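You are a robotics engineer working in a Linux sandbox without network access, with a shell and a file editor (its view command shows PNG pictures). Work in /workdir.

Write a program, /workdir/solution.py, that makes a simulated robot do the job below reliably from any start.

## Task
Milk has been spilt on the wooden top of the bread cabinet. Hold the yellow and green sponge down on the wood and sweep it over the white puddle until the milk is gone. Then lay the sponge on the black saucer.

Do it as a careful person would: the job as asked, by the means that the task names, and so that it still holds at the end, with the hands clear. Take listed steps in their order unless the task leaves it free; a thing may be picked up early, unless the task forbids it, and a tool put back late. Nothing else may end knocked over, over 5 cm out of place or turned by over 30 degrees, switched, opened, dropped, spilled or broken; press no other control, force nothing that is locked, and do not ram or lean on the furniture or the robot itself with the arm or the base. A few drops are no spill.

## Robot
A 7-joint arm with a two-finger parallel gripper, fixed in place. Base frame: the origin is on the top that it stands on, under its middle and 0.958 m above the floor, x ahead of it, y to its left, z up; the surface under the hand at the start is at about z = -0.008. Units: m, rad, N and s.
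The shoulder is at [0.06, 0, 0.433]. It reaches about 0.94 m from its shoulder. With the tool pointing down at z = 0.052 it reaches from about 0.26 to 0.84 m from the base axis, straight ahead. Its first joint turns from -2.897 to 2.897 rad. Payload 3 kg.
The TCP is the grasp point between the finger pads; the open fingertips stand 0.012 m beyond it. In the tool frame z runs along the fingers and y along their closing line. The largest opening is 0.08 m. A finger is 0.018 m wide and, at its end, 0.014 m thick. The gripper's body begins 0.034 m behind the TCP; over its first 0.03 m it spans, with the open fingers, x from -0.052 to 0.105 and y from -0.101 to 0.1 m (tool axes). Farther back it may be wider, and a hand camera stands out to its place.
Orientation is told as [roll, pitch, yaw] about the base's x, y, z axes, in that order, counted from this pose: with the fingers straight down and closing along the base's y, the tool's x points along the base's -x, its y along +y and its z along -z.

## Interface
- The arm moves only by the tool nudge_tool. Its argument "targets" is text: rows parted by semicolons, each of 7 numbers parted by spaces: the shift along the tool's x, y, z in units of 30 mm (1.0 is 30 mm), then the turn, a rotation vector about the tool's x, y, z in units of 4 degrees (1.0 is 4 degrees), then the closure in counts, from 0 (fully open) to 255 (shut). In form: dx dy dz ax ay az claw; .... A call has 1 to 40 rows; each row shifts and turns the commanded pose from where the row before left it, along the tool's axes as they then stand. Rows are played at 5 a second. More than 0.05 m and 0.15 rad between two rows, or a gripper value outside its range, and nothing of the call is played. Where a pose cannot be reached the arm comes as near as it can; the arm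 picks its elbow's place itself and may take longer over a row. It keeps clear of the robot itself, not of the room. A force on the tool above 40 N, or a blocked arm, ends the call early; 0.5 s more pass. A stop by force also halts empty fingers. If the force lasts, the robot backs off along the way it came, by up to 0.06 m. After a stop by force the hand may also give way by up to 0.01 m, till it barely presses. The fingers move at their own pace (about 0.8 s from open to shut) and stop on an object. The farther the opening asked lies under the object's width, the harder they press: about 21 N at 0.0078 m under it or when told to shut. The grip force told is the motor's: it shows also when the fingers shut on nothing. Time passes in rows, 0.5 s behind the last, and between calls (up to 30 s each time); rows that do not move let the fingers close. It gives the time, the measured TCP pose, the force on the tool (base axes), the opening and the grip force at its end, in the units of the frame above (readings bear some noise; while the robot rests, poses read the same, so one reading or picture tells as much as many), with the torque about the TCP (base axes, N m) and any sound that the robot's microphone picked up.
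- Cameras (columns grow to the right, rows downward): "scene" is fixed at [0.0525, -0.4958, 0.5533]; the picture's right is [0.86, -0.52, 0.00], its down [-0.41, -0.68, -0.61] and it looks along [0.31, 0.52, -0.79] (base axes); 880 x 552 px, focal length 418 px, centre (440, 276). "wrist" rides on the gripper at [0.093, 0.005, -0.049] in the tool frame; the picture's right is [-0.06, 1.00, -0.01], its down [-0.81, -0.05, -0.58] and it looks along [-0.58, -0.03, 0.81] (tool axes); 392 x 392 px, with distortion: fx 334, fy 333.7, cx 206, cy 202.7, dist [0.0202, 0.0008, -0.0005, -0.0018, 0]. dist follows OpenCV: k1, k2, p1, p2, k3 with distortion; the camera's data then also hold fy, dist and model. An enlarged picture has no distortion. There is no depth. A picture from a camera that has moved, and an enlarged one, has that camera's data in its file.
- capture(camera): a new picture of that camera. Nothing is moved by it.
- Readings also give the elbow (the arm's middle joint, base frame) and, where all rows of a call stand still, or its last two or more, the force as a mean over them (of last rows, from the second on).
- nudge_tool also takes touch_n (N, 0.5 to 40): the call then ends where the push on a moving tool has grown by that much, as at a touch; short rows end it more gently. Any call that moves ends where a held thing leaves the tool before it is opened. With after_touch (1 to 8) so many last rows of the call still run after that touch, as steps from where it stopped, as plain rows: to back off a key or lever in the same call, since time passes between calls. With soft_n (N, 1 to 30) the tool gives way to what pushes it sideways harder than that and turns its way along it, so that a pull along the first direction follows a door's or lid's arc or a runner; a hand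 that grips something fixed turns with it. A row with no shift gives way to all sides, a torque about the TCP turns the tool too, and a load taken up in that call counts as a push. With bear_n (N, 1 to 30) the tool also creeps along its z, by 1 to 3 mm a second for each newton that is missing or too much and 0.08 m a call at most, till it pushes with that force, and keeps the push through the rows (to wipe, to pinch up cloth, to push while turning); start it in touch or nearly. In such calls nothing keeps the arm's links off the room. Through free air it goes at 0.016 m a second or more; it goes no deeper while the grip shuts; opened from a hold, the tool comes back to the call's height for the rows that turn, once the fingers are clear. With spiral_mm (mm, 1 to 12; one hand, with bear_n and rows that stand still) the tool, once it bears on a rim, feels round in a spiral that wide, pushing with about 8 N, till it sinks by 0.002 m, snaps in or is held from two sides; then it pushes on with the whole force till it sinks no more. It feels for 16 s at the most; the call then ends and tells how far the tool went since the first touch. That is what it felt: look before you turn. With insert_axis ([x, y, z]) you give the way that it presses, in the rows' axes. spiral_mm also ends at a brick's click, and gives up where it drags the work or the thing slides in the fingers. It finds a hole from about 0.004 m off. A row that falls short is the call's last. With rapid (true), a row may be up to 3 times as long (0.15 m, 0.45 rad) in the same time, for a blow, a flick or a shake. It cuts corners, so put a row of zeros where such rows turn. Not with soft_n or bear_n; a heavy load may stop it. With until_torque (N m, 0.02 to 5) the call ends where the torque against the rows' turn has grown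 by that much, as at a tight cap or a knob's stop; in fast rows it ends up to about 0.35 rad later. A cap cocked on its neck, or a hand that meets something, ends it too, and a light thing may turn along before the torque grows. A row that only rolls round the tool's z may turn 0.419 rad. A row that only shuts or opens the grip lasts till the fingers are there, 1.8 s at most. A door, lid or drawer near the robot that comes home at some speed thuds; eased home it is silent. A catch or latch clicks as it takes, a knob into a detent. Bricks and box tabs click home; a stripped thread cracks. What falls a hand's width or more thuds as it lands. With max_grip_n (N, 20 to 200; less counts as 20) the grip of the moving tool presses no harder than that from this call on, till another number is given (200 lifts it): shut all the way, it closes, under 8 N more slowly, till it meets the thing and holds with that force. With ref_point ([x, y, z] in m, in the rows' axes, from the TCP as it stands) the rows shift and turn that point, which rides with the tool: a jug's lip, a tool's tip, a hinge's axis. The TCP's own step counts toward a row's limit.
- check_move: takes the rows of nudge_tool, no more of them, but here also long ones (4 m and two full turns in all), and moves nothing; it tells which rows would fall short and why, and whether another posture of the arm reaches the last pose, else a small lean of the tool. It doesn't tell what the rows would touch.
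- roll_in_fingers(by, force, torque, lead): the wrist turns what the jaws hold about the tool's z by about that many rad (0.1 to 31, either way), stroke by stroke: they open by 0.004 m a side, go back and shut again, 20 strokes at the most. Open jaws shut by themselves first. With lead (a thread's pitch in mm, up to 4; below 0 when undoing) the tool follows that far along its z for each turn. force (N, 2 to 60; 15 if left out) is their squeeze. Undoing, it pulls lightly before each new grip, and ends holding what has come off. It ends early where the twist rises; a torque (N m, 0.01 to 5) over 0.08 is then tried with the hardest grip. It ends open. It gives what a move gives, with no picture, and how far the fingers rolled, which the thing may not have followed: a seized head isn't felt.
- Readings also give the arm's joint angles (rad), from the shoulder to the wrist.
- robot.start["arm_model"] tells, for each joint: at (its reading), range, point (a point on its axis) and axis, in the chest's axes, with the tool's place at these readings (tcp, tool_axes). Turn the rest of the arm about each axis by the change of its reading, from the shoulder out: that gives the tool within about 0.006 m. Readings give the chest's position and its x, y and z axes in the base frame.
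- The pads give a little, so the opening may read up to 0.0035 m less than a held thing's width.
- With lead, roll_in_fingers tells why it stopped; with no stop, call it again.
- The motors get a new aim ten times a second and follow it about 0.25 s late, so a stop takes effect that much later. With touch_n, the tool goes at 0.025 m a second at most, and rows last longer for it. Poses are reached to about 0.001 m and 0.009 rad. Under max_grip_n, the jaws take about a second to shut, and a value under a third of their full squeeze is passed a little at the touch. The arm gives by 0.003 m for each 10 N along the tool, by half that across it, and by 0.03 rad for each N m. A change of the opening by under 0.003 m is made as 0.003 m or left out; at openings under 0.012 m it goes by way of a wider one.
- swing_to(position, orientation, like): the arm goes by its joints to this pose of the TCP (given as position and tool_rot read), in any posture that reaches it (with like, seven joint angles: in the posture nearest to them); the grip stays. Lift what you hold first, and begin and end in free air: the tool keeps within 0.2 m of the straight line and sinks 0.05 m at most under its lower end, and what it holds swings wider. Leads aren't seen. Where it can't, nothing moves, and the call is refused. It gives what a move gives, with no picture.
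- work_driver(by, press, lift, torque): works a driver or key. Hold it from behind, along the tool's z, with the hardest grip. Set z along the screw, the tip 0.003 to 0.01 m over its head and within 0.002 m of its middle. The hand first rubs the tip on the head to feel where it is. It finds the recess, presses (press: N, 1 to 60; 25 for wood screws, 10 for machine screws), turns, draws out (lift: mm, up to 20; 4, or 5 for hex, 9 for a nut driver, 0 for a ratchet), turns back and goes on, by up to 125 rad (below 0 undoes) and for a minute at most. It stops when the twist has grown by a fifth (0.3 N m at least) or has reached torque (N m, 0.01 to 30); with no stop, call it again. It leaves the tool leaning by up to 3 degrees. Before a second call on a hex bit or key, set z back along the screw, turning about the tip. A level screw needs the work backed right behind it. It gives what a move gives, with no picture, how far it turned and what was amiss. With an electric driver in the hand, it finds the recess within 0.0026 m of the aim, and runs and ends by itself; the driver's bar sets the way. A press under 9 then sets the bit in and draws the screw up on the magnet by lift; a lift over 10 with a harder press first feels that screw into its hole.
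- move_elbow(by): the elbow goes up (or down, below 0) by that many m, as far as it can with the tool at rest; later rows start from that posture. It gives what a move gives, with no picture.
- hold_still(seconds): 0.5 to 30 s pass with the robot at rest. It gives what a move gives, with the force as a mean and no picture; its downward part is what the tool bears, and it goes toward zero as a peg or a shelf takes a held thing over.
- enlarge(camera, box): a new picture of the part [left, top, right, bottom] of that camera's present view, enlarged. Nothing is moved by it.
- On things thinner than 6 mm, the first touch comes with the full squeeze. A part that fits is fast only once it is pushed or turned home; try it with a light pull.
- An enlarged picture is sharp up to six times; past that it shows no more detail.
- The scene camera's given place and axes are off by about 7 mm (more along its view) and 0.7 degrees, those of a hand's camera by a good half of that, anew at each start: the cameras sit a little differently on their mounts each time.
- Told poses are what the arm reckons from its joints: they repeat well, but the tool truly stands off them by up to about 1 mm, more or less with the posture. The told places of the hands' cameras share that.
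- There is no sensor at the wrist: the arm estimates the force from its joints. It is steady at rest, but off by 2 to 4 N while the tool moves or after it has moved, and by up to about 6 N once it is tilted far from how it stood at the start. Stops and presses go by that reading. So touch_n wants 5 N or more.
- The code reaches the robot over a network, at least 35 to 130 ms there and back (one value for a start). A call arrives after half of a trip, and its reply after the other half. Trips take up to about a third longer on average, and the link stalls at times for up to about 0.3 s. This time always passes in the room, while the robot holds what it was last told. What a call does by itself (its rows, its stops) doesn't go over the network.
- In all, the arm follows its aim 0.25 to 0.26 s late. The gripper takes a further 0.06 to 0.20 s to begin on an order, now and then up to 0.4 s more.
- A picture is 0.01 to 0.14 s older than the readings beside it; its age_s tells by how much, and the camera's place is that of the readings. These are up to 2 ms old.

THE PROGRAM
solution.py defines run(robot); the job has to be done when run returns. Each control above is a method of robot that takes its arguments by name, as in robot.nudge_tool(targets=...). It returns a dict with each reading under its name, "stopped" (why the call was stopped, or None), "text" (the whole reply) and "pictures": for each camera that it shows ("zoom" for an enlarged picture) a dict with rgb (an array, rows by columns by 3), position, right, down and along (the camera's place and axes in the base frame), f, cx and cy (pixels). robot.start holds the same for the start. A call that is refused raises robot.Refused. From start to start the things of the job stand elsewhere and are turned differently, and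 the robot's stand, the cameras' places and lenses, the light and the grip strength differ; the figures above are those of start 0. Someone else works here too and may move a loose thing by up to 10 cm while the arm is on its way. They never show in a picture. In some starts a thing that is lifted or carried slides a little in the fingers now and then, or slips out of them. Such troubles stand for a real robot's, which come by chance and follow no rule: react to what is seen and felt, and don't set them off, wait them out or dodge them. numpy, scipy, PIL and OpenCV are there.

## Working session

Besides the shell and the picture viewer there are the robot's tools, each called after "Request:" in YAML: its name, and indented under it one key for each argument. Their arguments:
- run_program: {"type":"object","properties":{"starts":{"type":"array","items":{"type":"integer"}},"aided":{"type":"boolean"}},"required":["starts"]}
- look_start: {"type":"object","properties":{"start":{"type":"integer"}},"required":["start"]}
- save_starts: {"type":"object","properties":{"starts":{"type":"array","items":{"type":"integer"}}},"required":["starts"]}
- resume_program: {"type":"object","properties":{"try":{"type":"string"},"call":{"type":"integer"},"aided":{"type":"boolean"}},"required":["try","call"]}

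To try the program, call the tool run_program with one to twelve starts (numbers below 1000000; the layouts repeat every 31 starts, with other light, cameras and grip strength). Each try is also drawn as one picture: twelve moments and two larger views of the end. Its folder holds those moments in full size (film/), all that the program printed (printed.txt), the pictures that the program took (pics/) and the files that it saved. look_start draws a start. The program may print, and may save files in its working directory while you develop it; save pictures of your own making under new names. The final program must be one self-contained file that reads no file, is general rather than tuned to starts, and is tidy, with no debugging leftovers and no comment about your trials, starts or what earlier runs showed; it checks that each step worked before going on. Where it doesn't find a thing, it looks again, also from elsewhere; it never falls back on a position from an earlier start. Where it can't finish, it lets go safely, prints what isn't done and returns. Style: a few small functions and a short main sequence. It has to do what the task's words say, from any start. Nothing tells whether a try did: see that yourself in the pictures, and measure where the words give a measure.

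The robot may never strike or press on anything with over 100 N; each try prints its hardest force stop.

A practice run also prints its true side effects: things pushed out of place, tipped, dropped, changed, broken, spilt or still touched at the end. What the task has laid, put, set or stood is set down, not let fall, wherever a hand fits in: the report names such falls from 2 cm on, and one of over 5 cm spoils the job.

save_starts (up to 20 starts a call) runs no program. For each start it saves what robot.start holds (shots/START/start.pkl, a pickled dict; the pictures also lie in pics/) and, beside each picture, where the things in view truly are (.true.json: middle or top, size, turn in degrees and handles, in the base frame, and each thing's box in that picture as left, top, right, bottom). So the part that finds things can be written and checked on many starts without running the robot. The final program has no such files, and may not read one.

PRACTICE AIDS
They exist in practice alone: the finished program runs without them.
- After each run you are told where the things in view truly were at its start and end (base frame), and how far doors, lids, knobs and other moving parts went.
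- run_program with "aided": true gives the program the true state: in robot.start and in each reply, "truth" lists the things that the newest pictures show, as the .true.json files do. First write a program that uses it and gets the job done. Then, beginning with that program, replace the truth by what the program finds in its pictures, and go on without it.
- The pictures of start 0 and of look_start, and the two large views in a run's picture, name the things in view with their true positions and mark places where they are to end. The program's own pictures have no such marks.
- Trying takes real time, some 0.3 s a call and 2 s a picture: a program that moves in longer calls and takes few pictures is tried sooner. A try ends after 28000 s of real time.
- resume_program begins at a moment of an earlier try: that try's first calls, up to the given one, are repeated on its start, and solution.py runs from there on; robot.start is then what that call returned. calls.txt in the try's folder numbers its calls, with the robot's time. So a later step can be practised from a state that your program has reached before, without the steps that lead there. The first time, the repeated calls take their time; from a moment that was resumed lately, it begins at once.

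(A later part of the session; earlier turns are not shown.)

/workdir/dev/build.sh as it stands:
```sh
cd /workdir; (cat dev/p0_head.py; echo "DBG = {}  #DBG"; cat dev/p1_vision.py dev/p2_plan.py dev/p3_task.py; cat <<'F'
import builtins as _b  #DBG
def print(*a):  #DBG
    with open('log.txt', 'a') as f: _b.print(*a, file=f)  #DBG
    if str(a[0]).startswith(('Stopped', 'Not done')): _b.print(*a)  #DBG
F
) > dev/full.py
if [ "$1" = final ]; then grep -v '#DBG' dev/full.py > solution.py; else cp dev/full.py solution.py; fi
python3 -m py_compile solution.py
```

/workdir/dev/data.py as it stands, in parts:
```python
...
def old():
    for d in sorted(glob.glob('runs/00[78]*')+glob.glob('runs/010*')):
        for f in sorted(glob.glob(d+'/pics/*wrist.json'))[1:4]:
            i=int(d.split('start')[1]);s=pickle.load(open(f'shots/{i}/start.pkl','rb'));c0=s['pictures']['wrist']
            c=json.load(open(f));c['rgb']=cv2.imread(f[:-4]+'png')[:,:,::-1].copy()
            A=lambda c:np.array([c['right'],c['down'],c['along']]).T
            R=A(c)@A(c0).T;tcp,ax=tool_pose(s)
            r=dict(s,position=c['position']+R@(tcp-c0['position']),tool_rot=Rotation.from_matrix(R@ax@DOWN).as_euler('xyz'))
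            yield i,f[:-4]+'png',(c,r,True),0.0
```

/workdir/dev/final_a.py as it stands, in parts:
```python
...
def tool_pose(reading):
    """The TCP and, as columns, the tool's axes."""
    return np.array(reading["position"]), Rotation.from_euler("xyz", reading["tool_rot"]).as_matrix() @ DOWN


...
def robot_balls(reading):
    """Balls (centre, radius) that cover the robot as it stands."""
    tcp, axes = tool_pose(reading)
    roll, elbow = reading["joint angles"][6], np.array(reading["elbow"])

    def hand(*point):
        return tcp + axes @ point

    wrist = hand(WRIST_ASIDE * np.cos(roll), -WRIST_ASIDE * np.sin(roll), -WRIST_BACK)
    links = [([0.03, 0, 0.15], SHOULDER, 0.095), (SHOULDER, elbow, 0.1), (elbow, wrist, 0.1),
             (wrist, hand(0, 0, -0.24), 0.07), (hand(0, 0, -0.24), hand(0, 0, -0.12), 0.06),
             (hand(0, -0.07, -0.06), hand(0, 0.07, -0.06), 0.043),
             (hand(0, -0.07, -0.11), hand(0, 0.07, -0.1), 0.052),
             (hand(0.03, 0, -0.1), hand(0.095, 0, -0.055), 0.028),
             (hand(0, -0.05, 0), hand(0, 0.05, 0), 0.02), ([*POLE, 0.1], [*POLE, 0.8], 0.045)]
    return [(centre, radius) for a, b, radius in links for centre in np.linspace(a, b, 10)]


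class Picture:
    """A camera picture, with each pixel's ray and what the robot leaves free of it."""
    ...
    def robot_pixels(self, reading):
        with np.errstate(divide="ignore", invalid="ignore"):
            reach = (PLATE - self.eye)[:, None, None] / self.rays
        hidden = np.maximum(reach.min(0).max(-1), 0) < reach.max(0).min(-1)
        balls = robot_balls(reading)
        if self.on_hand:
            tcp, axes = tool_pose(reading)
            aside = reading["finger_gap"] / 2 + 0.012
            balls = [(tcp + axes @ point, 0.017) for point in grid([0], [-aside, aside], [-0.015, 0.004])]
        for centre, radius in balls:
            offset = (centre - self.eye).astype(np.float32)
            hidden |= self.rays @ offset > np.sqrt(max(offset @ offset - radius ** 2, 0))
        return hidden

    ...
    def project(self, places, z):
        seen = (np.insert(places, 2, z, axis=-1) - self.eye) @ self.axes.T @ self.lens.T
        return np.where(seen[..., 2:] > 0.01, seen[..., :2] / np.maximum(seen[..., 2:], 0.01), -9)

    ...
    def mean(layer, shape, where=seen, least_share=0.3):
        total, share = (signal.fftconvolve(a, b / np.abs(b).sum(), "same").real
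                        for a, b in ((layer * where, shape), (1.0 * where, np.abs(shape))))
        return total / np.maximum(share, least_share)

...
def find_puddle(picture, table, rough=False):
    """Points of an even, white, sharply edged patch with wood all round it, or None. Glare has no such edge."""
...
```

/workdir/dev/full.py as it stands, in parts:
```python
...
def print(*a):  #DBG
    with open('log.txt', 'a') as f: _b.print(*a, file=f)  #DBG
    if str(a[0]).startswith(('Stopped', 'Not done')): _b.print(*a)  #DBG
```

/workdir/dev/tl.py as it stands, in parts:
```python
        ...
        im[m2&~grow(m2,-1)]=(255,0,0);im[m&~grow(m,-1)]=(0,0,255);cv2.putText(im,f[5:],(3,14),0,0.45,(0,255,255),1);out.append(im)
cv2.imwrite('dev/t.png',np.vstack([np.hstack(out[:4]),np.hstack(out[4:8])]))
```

View /workdir/dev/a.png

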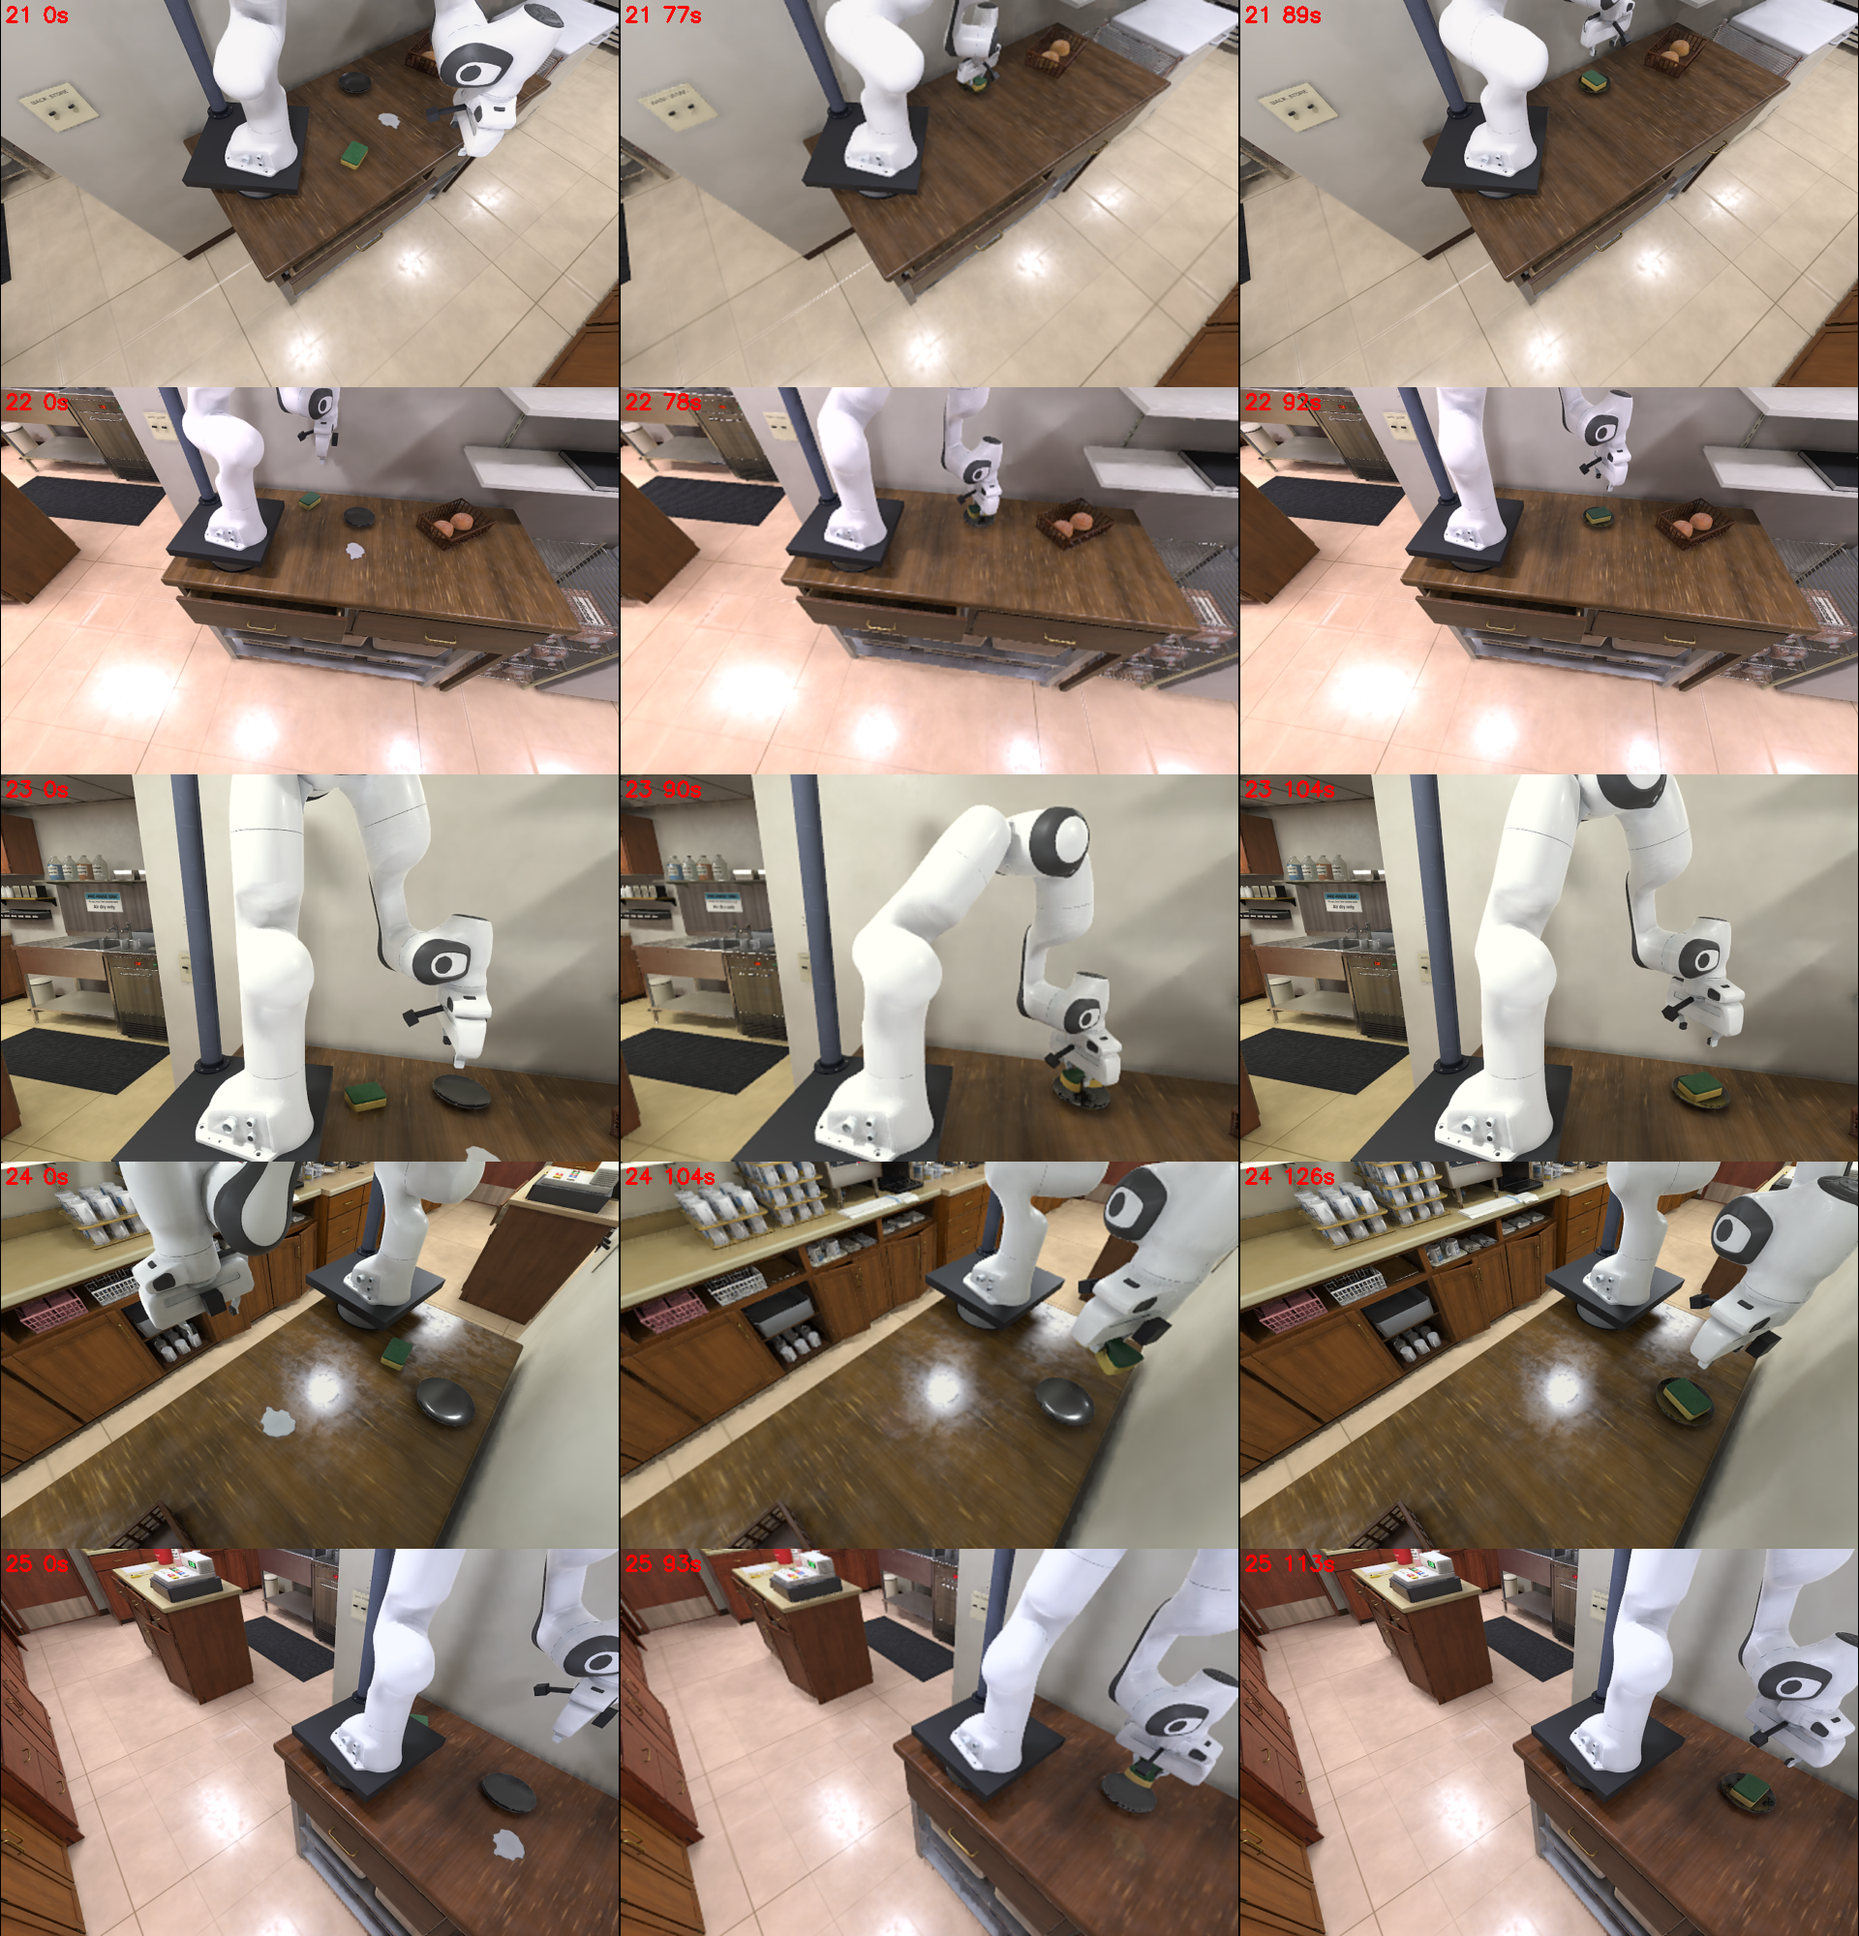

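View /workdir/dev/b.png

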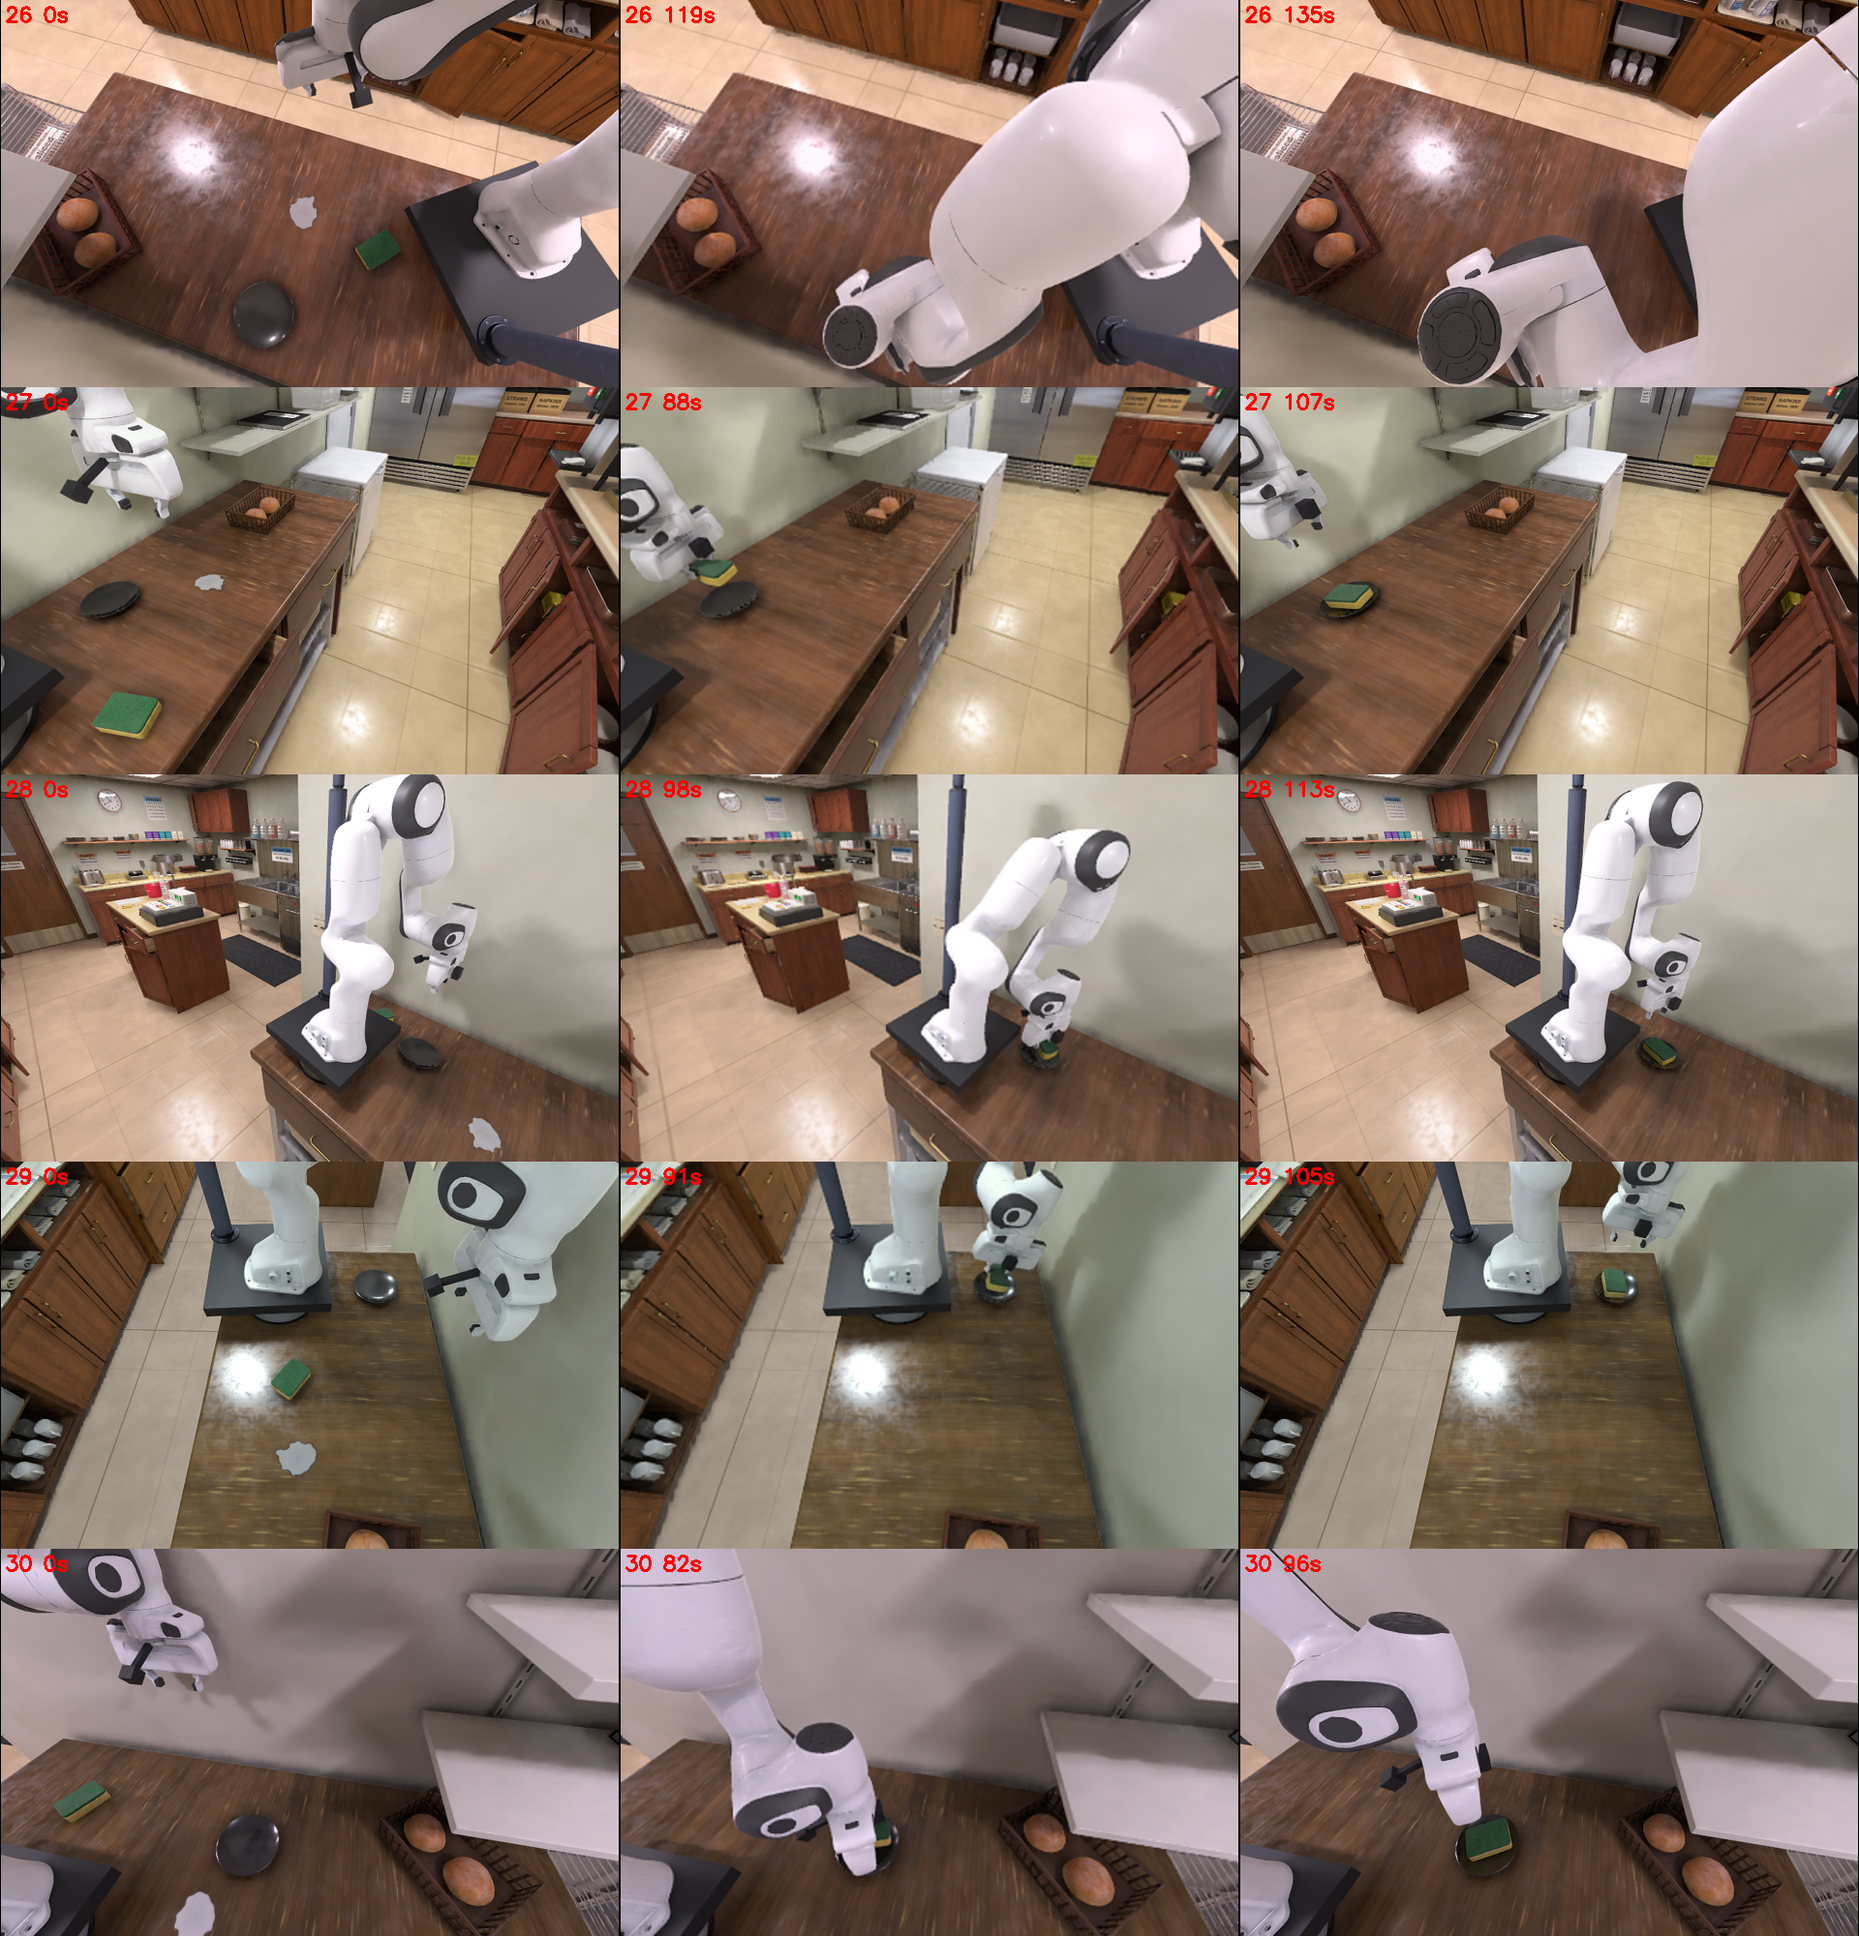

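```bash
cd /workdir && cat > dev/after.py <<'E'
"""before/after top-down crops of the puddle's place from the wrist pictures of final-build runs"""
import sys,glob,json,cv2,numpy as np,pickle
exec(open('dev/final_a.py').read())
def load(f):
    c=json.load(open(f));c['rgb']=cv2.imread(f[:-4]+'png')[:,:,::-1].copy()
    r={'position':[5,5,5],'tool_rot':[0,0,0],'joint angles':[0]*7,'elbow':[0,0,0.7],'finger_gap':0.08}
    return c,Picture(c,r,True)
def crop(c,p,m,label):
    t=np.linspace(-0.075,0.075,240);pl=np.dstack(np.meshgrid(t,-t))+m
    im=cv2.remap(c['rgb'][:,:,::-1].copy(),p.project(pl,0.0).astype(np.float32),None,cv2.INTER_LINEAR)
    cv2.putText(im,label,(3,16),0,0.5,(0,0,255),1);return im
tiles=[]
for d in sys.argv[1:]:
    F=sorted(glob.glob(d+'/pics/*wrist.json'))[1:];P=[load(f) for f in F];k=d.split('start')[1]
    i,pud=next((i,q) for i,(c,p) in enumerate(P) for q in [find_puddle(p,0.0)] if q is not None)
    m=pud.mean(0)
    held=[j for j,(c,p) in enumerate(P) if (p.greenness[300:380,190:270]>0.12).mean()>0.9]
    def cover(j):
        px=P[j][1].project(pud,0.0);return ((px[:,0]>0)&(px[:,0]<392)&(px[:,1]>0)&(px[:,1]<170)).mean()
    js=[j for j in held[1:] if cover(j)>0.6] or held[1:2]
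    tiles.append(np.hstack([crop(*P[i],m,k+' before'),crop(*P[js[0]],m,'after'),crop(*P[js[-1]],m,'after (%d)'%len(js))]))
while len(tiles)%2: tiles.append(tiles[0]*0)
cv2.imwrite('dev/t.png',np.vstack([np.hstack(tiles[i:i+2]) for i in range(0,len(tiles),2)]))
E
python3 dev/after.py runs/032_*
```

```text
Traceback (most recent call last):
  File "/workdir/dev/after.py", line 21, in <module>
    tiles.append(np.hstack([crop(*P[i],m,k+' before'),crop(*P[js[0]],m,'after'),crop(*P[js[-1]],m,'after (%d)'%len(js))]))
                                                              ~~^^^
IndexError: list index out of range
```

View /workdir/dev/t.png

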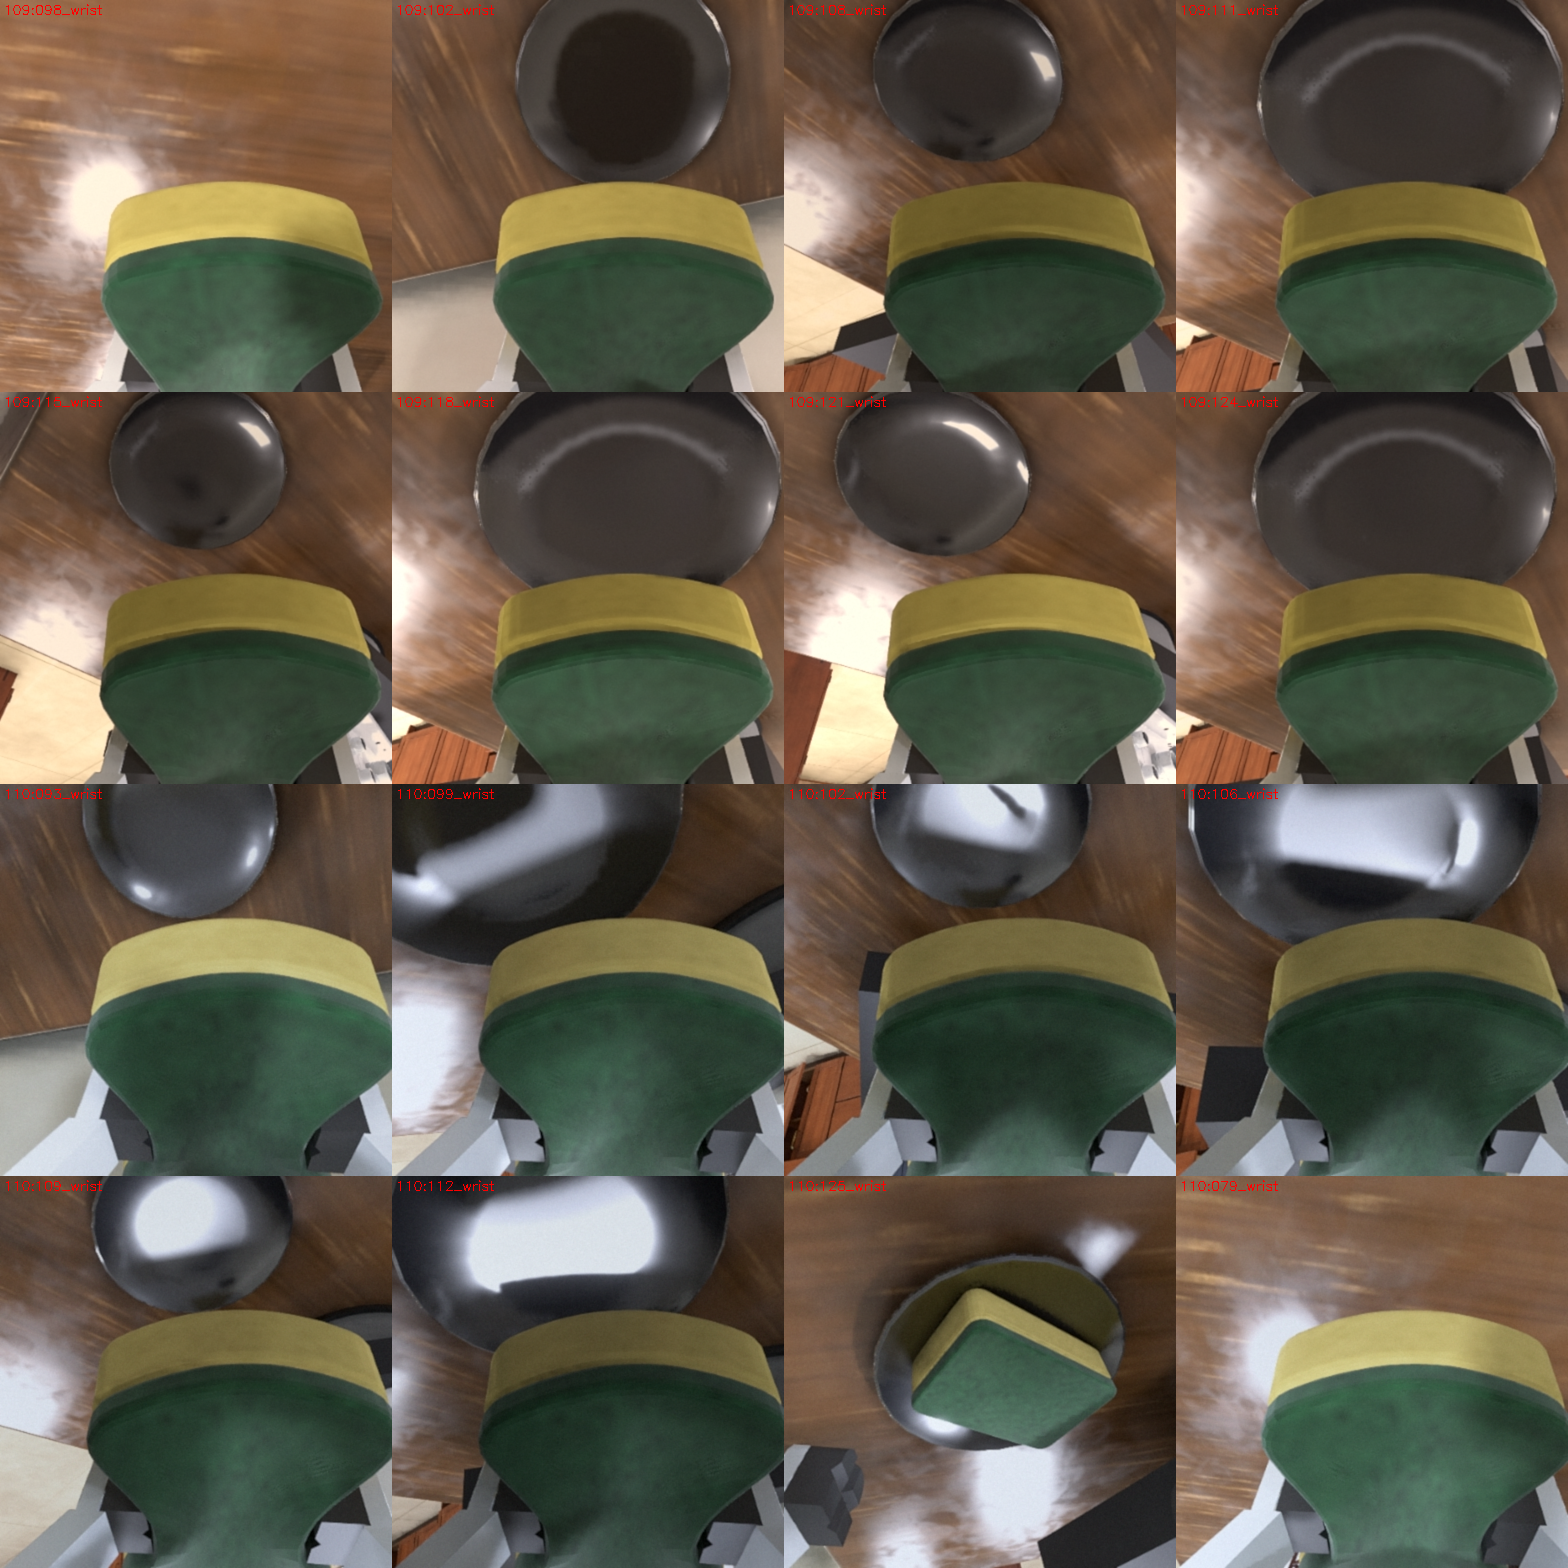

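```bash
cd /workdir && sed -i 's/if (p.greenness\[300:380,190:270\]>0.12).mean()>0.9\]/if (p.lime[220:380,190:270]>0.15).mean()>0.9]/; s/^    tiles.append(np.hstack(\[crop/    print(k,[(F[j][-14:-11],round(float(np.median(P[j][1].greenness[280:380,190:270])),2)) for j in held],js)\n    tiles.append(np.hstack([crop/' dev/after.py && python3 dev/after.py runs/032_*
```

```text
20 [('045', 0.39), ('053', 0.42), ('079', 0.41), ('083', 0.39), ('086', 0.4)] [7]
21 [('023', 0.4), ('043', 0.38), ('047', 0.4), ('051', 0.4)] [5]
22 [('020', 0.27), ('028', 0.25), ('049', 0.24), ('052', 0.22), ('056', 0.21)] [6]
23 [('036', 0.33), ('061', 0.33), ('065', 0.31), ('068', 0.3)] [7]
24 [('047', 0.26), ('073', 0.24), ('077', 0.25), ('080', 0.25)] [6]
25 [('041', 0.37), ('050', 0.37), ('070', 0.37), ('073', 0.35), ('077', 0.35)] [7]
26 [('039', 0.33), ('064', 0.31), ('068', 0.31), ('071', 0.31)] [7]
27 [('033', 0.17), ('058', 0.17), ('062', 0.18), ('067', 0.16)] [6]
28 [('031', 0.27), ('058', 0.26), ('063', 0.25), ('067', 0.25), ('070', 0.24)] [6, 7]
29 [('016', 0.18), ('021', 0.18), ('024', 0.18), ('032', 0.17), ('051', 0.15), ('056', 0.16)] [7]
30 [('026', 0.23), ('049', 0.2), ('053', 0.25), ('056', 0.24)] [5]
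```

View /workdir/dev/t.png

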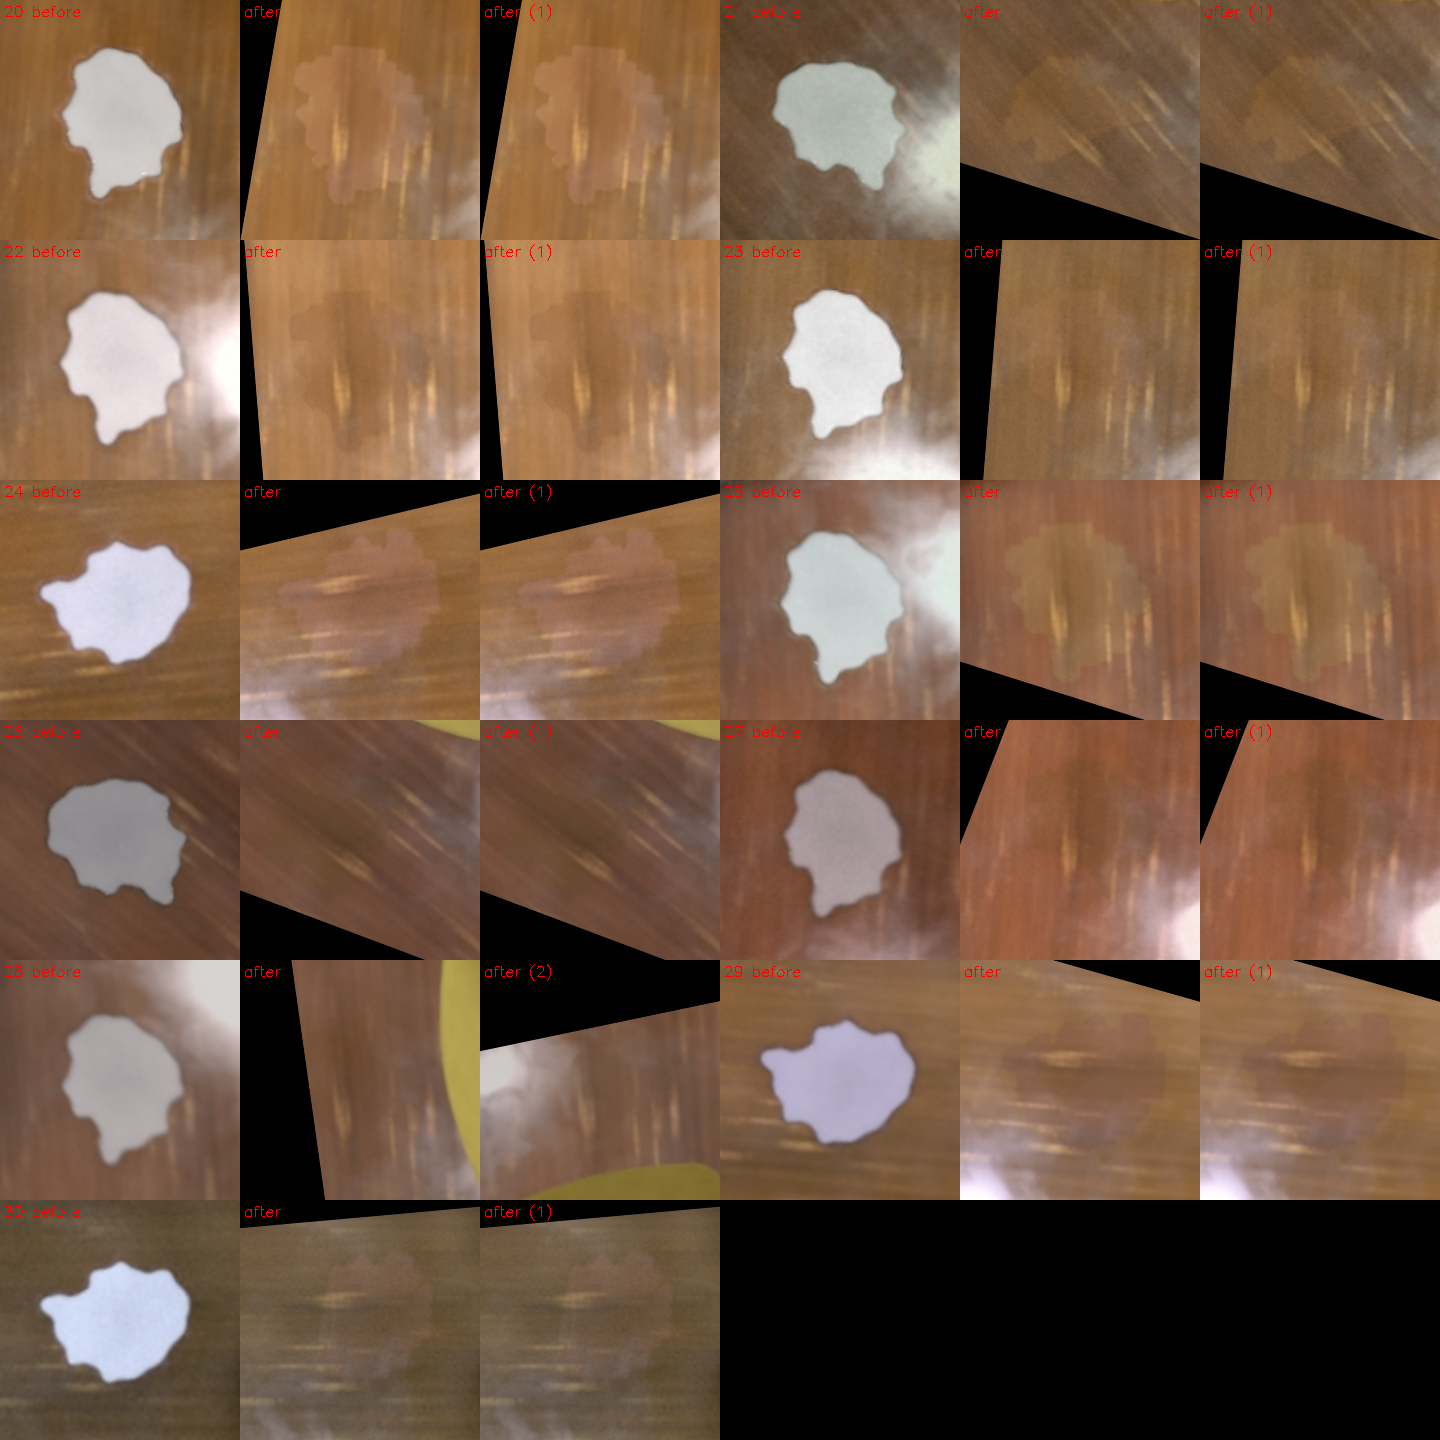

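```bash
cd /workdir && sh dev/build.sh && python3 -c "
import random;random.seed(5)
L=list(range(20,31))+list(range(20))+[20,24,26,28,29]
print([31*random.randrange(100,32000)+k for k in L])"
```

```text
[635861, 262591, 756608, 367311, 810860, 704469, 960468, 857921, 754692, 665444, 940012, 541508, 32551, 856718, 476070, 791310, 961346, 256066, 662322, 55777, 918229, 162419, 118090, 380754, 479583, 885281, 253564, 389872, 555444, 106689, 586105, 256390, 16423, 745855, 223259, 417723]
```

Request:
run_program:
  starts: [635861,262591,756608,367311,810860,704469,960468,857921,754692,665444,940012,541508]

```text
start 635861: the program ran to its end; ended at 142 s after 89 calls; force stops 0; side effects: none; picture: runs/033_start635861/film.png
truly, at the start (base frame, m): sponge middle [0.011, -0.2, 0.015]; saucer middle [0.455, 0.076, 0.009], turned -43.0 degrees; bread roll middle [0.748, -0.096, 0.026]
truly, at the end (base frame, m): sponge middle [0.454, 0.073, 0.026]; saucer middle [0.455, 0.076, 0.009], turned -43.0 degrees; bread roll middle [0.748, -0.096, 0.026]; roll basket middle [0.808, -0.101, 0.033], turned -5.0 degrees
truly, parts that move: utensil drawer slides from 0 (shut) to 340 (open) mm: 0 at the start, 0 to 0 on the way, 0 at the end

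start 262591: the program ran to its end; ended at 87 s after 59 calls; force stops 0; side effects: none; picture: runs/033_start262591/film.png
truly, at the start (base frame, m): sponge middle [0.321, 0.088, 0.007]; saucer middle [0.318, 0.496, 0.001], turned 90.0 degrees
truly, at the end (base frame, m): sponge middle [0.319, 0.501, 0.018]; saucer middle [0.318, 0.496, 0.001], turned 90.0 degrees
truly, parts that move: utensil drawer slides from 0 (shut) to 340 (open) mm: 45.2 at the start, 45.2 to 45.2 on the way, 45.2 at the end; order pad drawer slides from 0 (shut) to 340 (open) mm: 0 at the start, 0 to 0 on the way, 0 at the end

start 756608: the program ran to its end; ended at 96 s after 58 calls; force stops 0; side effects: none; picture: runs/033_start756608/film.png
truly, at the start (base frame, m): sponge middle [0.231, 0.366, 0.009]; saucer middle [0.472, 0.283, 0.004], turned 77.0 degrees
truly, at the end (base frame, m): sponge middle [0.472, 0.283, 0.02]; saucer middle [0.472, 0.283, 0.004], turned 77.0 degrees; bread roll middle [0.825, 0.248, 0.02]
truly, parts that move: utensil drawer slides from 0 (shut) to 340 (open) mm: 47.5 at the start, 47.5 to 47.5 on the way, 47.5 at the end

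start 367311: the program ran to its end; ended at 103 s after 68 calls; force stops 0; side effects: none; picture: runs/033_start367311/film.png
truly, at the start (base frame, m): sponge middle [0.232, 0.232, 0.009]; saucer middle [0.488, 0.3, 0.004], turned 168.0 degrees
truly, at the end (base frame, m): sponge middle [0.489, 0.3, 0.02]; saucer middle [0.488, 0.3, 0.004], turned 168.0 degrees

start 810860: the program ran to its end; ended at 126 s after 79 calls; force stops 0; side effects: none; picture: runs/033_start810860/film.png
truly, at the start (base frame, m): sponge middle [0.208, -0.12, 0.015]; saucer middle [0.385, -0.163, 0.009], turned 72.0 degrees
truly, at the end (base frame, m): sponge middle [0.382, -0.165, 0.026]; saucer middle [0.385, -0.163, 0.009], turned 72.0 degrees

start 704469: the program ran to its end; ended at 134 s after 86 calls; force stops 0; side effects: none; picture: runs/033_start704469/film.png
truly, at the start (base frame, m): sponge middle [0.008, 0.294, 0.013]; saucer middle [0.358, 0.262, 0.008], turned 171.0 degrees
truly, at the end (base frame, m): sponge middle [0.356, 0.259, 0.024]; saucer middle [0.358, 0.262, 0.008], turned 171.0 degrees
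truly, parts that move: utensil drawer slides from 0 (shut) to 340 (open) mm: 0 at the start, 0 to 0 on the way, 0 at the end; order pad drawer slides from 0 (shut) to 340 (open) mm: 0 at the start, 0 to 0 on the way, 0 at the end

start 960468: the program ran to its end; ended at 26 s after 72 calls; force stops 0; side effects: none; picture: runs/033_start960468/film.png
truly, at the start (base frame, m): sponge middle [0.083, 0.3, 0.008]; saucer middle [0.037, 0.615, 0.003], turned 119.0 degrees
truly, at the end (base frame, m): sponge middle [0.083, 0.3, 0.008]; saucer middle [0.037, 0.615, 0.003], turned 119.0 degrees
Stopped: the hand has no room at the sponge.
Not done: wiping up the milk and laying the sponge on the saucer.

start 857921: the program ran to its end; ended at 106 s after 66 calls; force stops 1, the hardest at 40 N; side effects: none; picture: runs/033_start857921/film.png
truly, at the start (base frame, m): sponge middle [0.149, -0.252, 0.006]; saucer middle [0.368, 0.053, 0.001], turned 130.0 degrees
truly, at the end (base frame, m): sponge middle [0.365, 0.057, 0.018]; saucer middle [0.368, 0.053, 0.001], turned 130.0 degrees
truly, parts that move: utensil drawer slides from 0 (shut) to 340 (open) mm: 61.9 at the start, 61.9 to 61.9 on the way, 61.9 at the end; order pad drawer slides from 0 (shut) to 340 (open) mm: 0 at the start, 0 to 0 on the way, 0 at the end

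start 754692: the program ran to its end; ended at 121 s after 69 calls; force stops 0; side effects: none; picture: runs/033_start754692/film.png
truly, at the start (base frame, m): sponge middle [0.017, 0.31, 0.01]; saucer middle [0.222, 0.24, 0.005], turned -118.0 degrees
truly, at the end (base frame, m): sponge middle [0.219, 0.235, 0.022]; saucer middle [0.222, 0.24, 0.005], turned -118.0 degrees
truly, parts that move: utensil drawer slides from 0 (shut) to 340 (open) mm: 0 at the start, 0 to 0 on the way, 0 at the end

start 665444: the program ran to its end; ended at 108 s after 70 calls; force stops 0; side effects: none; picture: runs/033_start665444/film.png
truly, at the start (base frame, m): sponge middle [0.028, -0.304, 0.011]; saucer middle [0.309, 0.011, 0.005], turned -16.0 degrees
truly, at the end (base frame, m): sponge middle [0.31, 0.015, 0.022]; saucer middle [0.312, 0.013, 0.005], turned -17.0 degrees

start 940012: the program ran to its end; ended at 103 s after 69 calls; force stops 0; side effects: none; picture: runs/033_start940012/film.png
truly, at the start (base frame, m): sponge middle [0.294, 0.144, 0.008]; saucer middle [0.267, -0.322, 0.003], turned 20.0 degrees
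truly, at the end (base frame, m): sponge middle [0.319, -0.267, 0.022]; saucer middle [0.316, -0.281, 0.003], turned 20.0 degrees; bread roll middle [0.363, -0.725, 0.02]

start 541508: the program ran to its end; ended at 112 s after 75 calls; force stops 0; side effects: none; picture: runs/033_start541508/film.png
truly, at the start (base frame, m): sponge middle [0.051, -0.249, 0.008]; saucer middle [0.265, -0.03, 0.003], turned -98.0 degrees
truly, at the end (base frame, m): sponge middle [0.261, -0.029, 0.02]; saucer middle [0.265, -0.03, 0.003], turned -98.0 degrees
```

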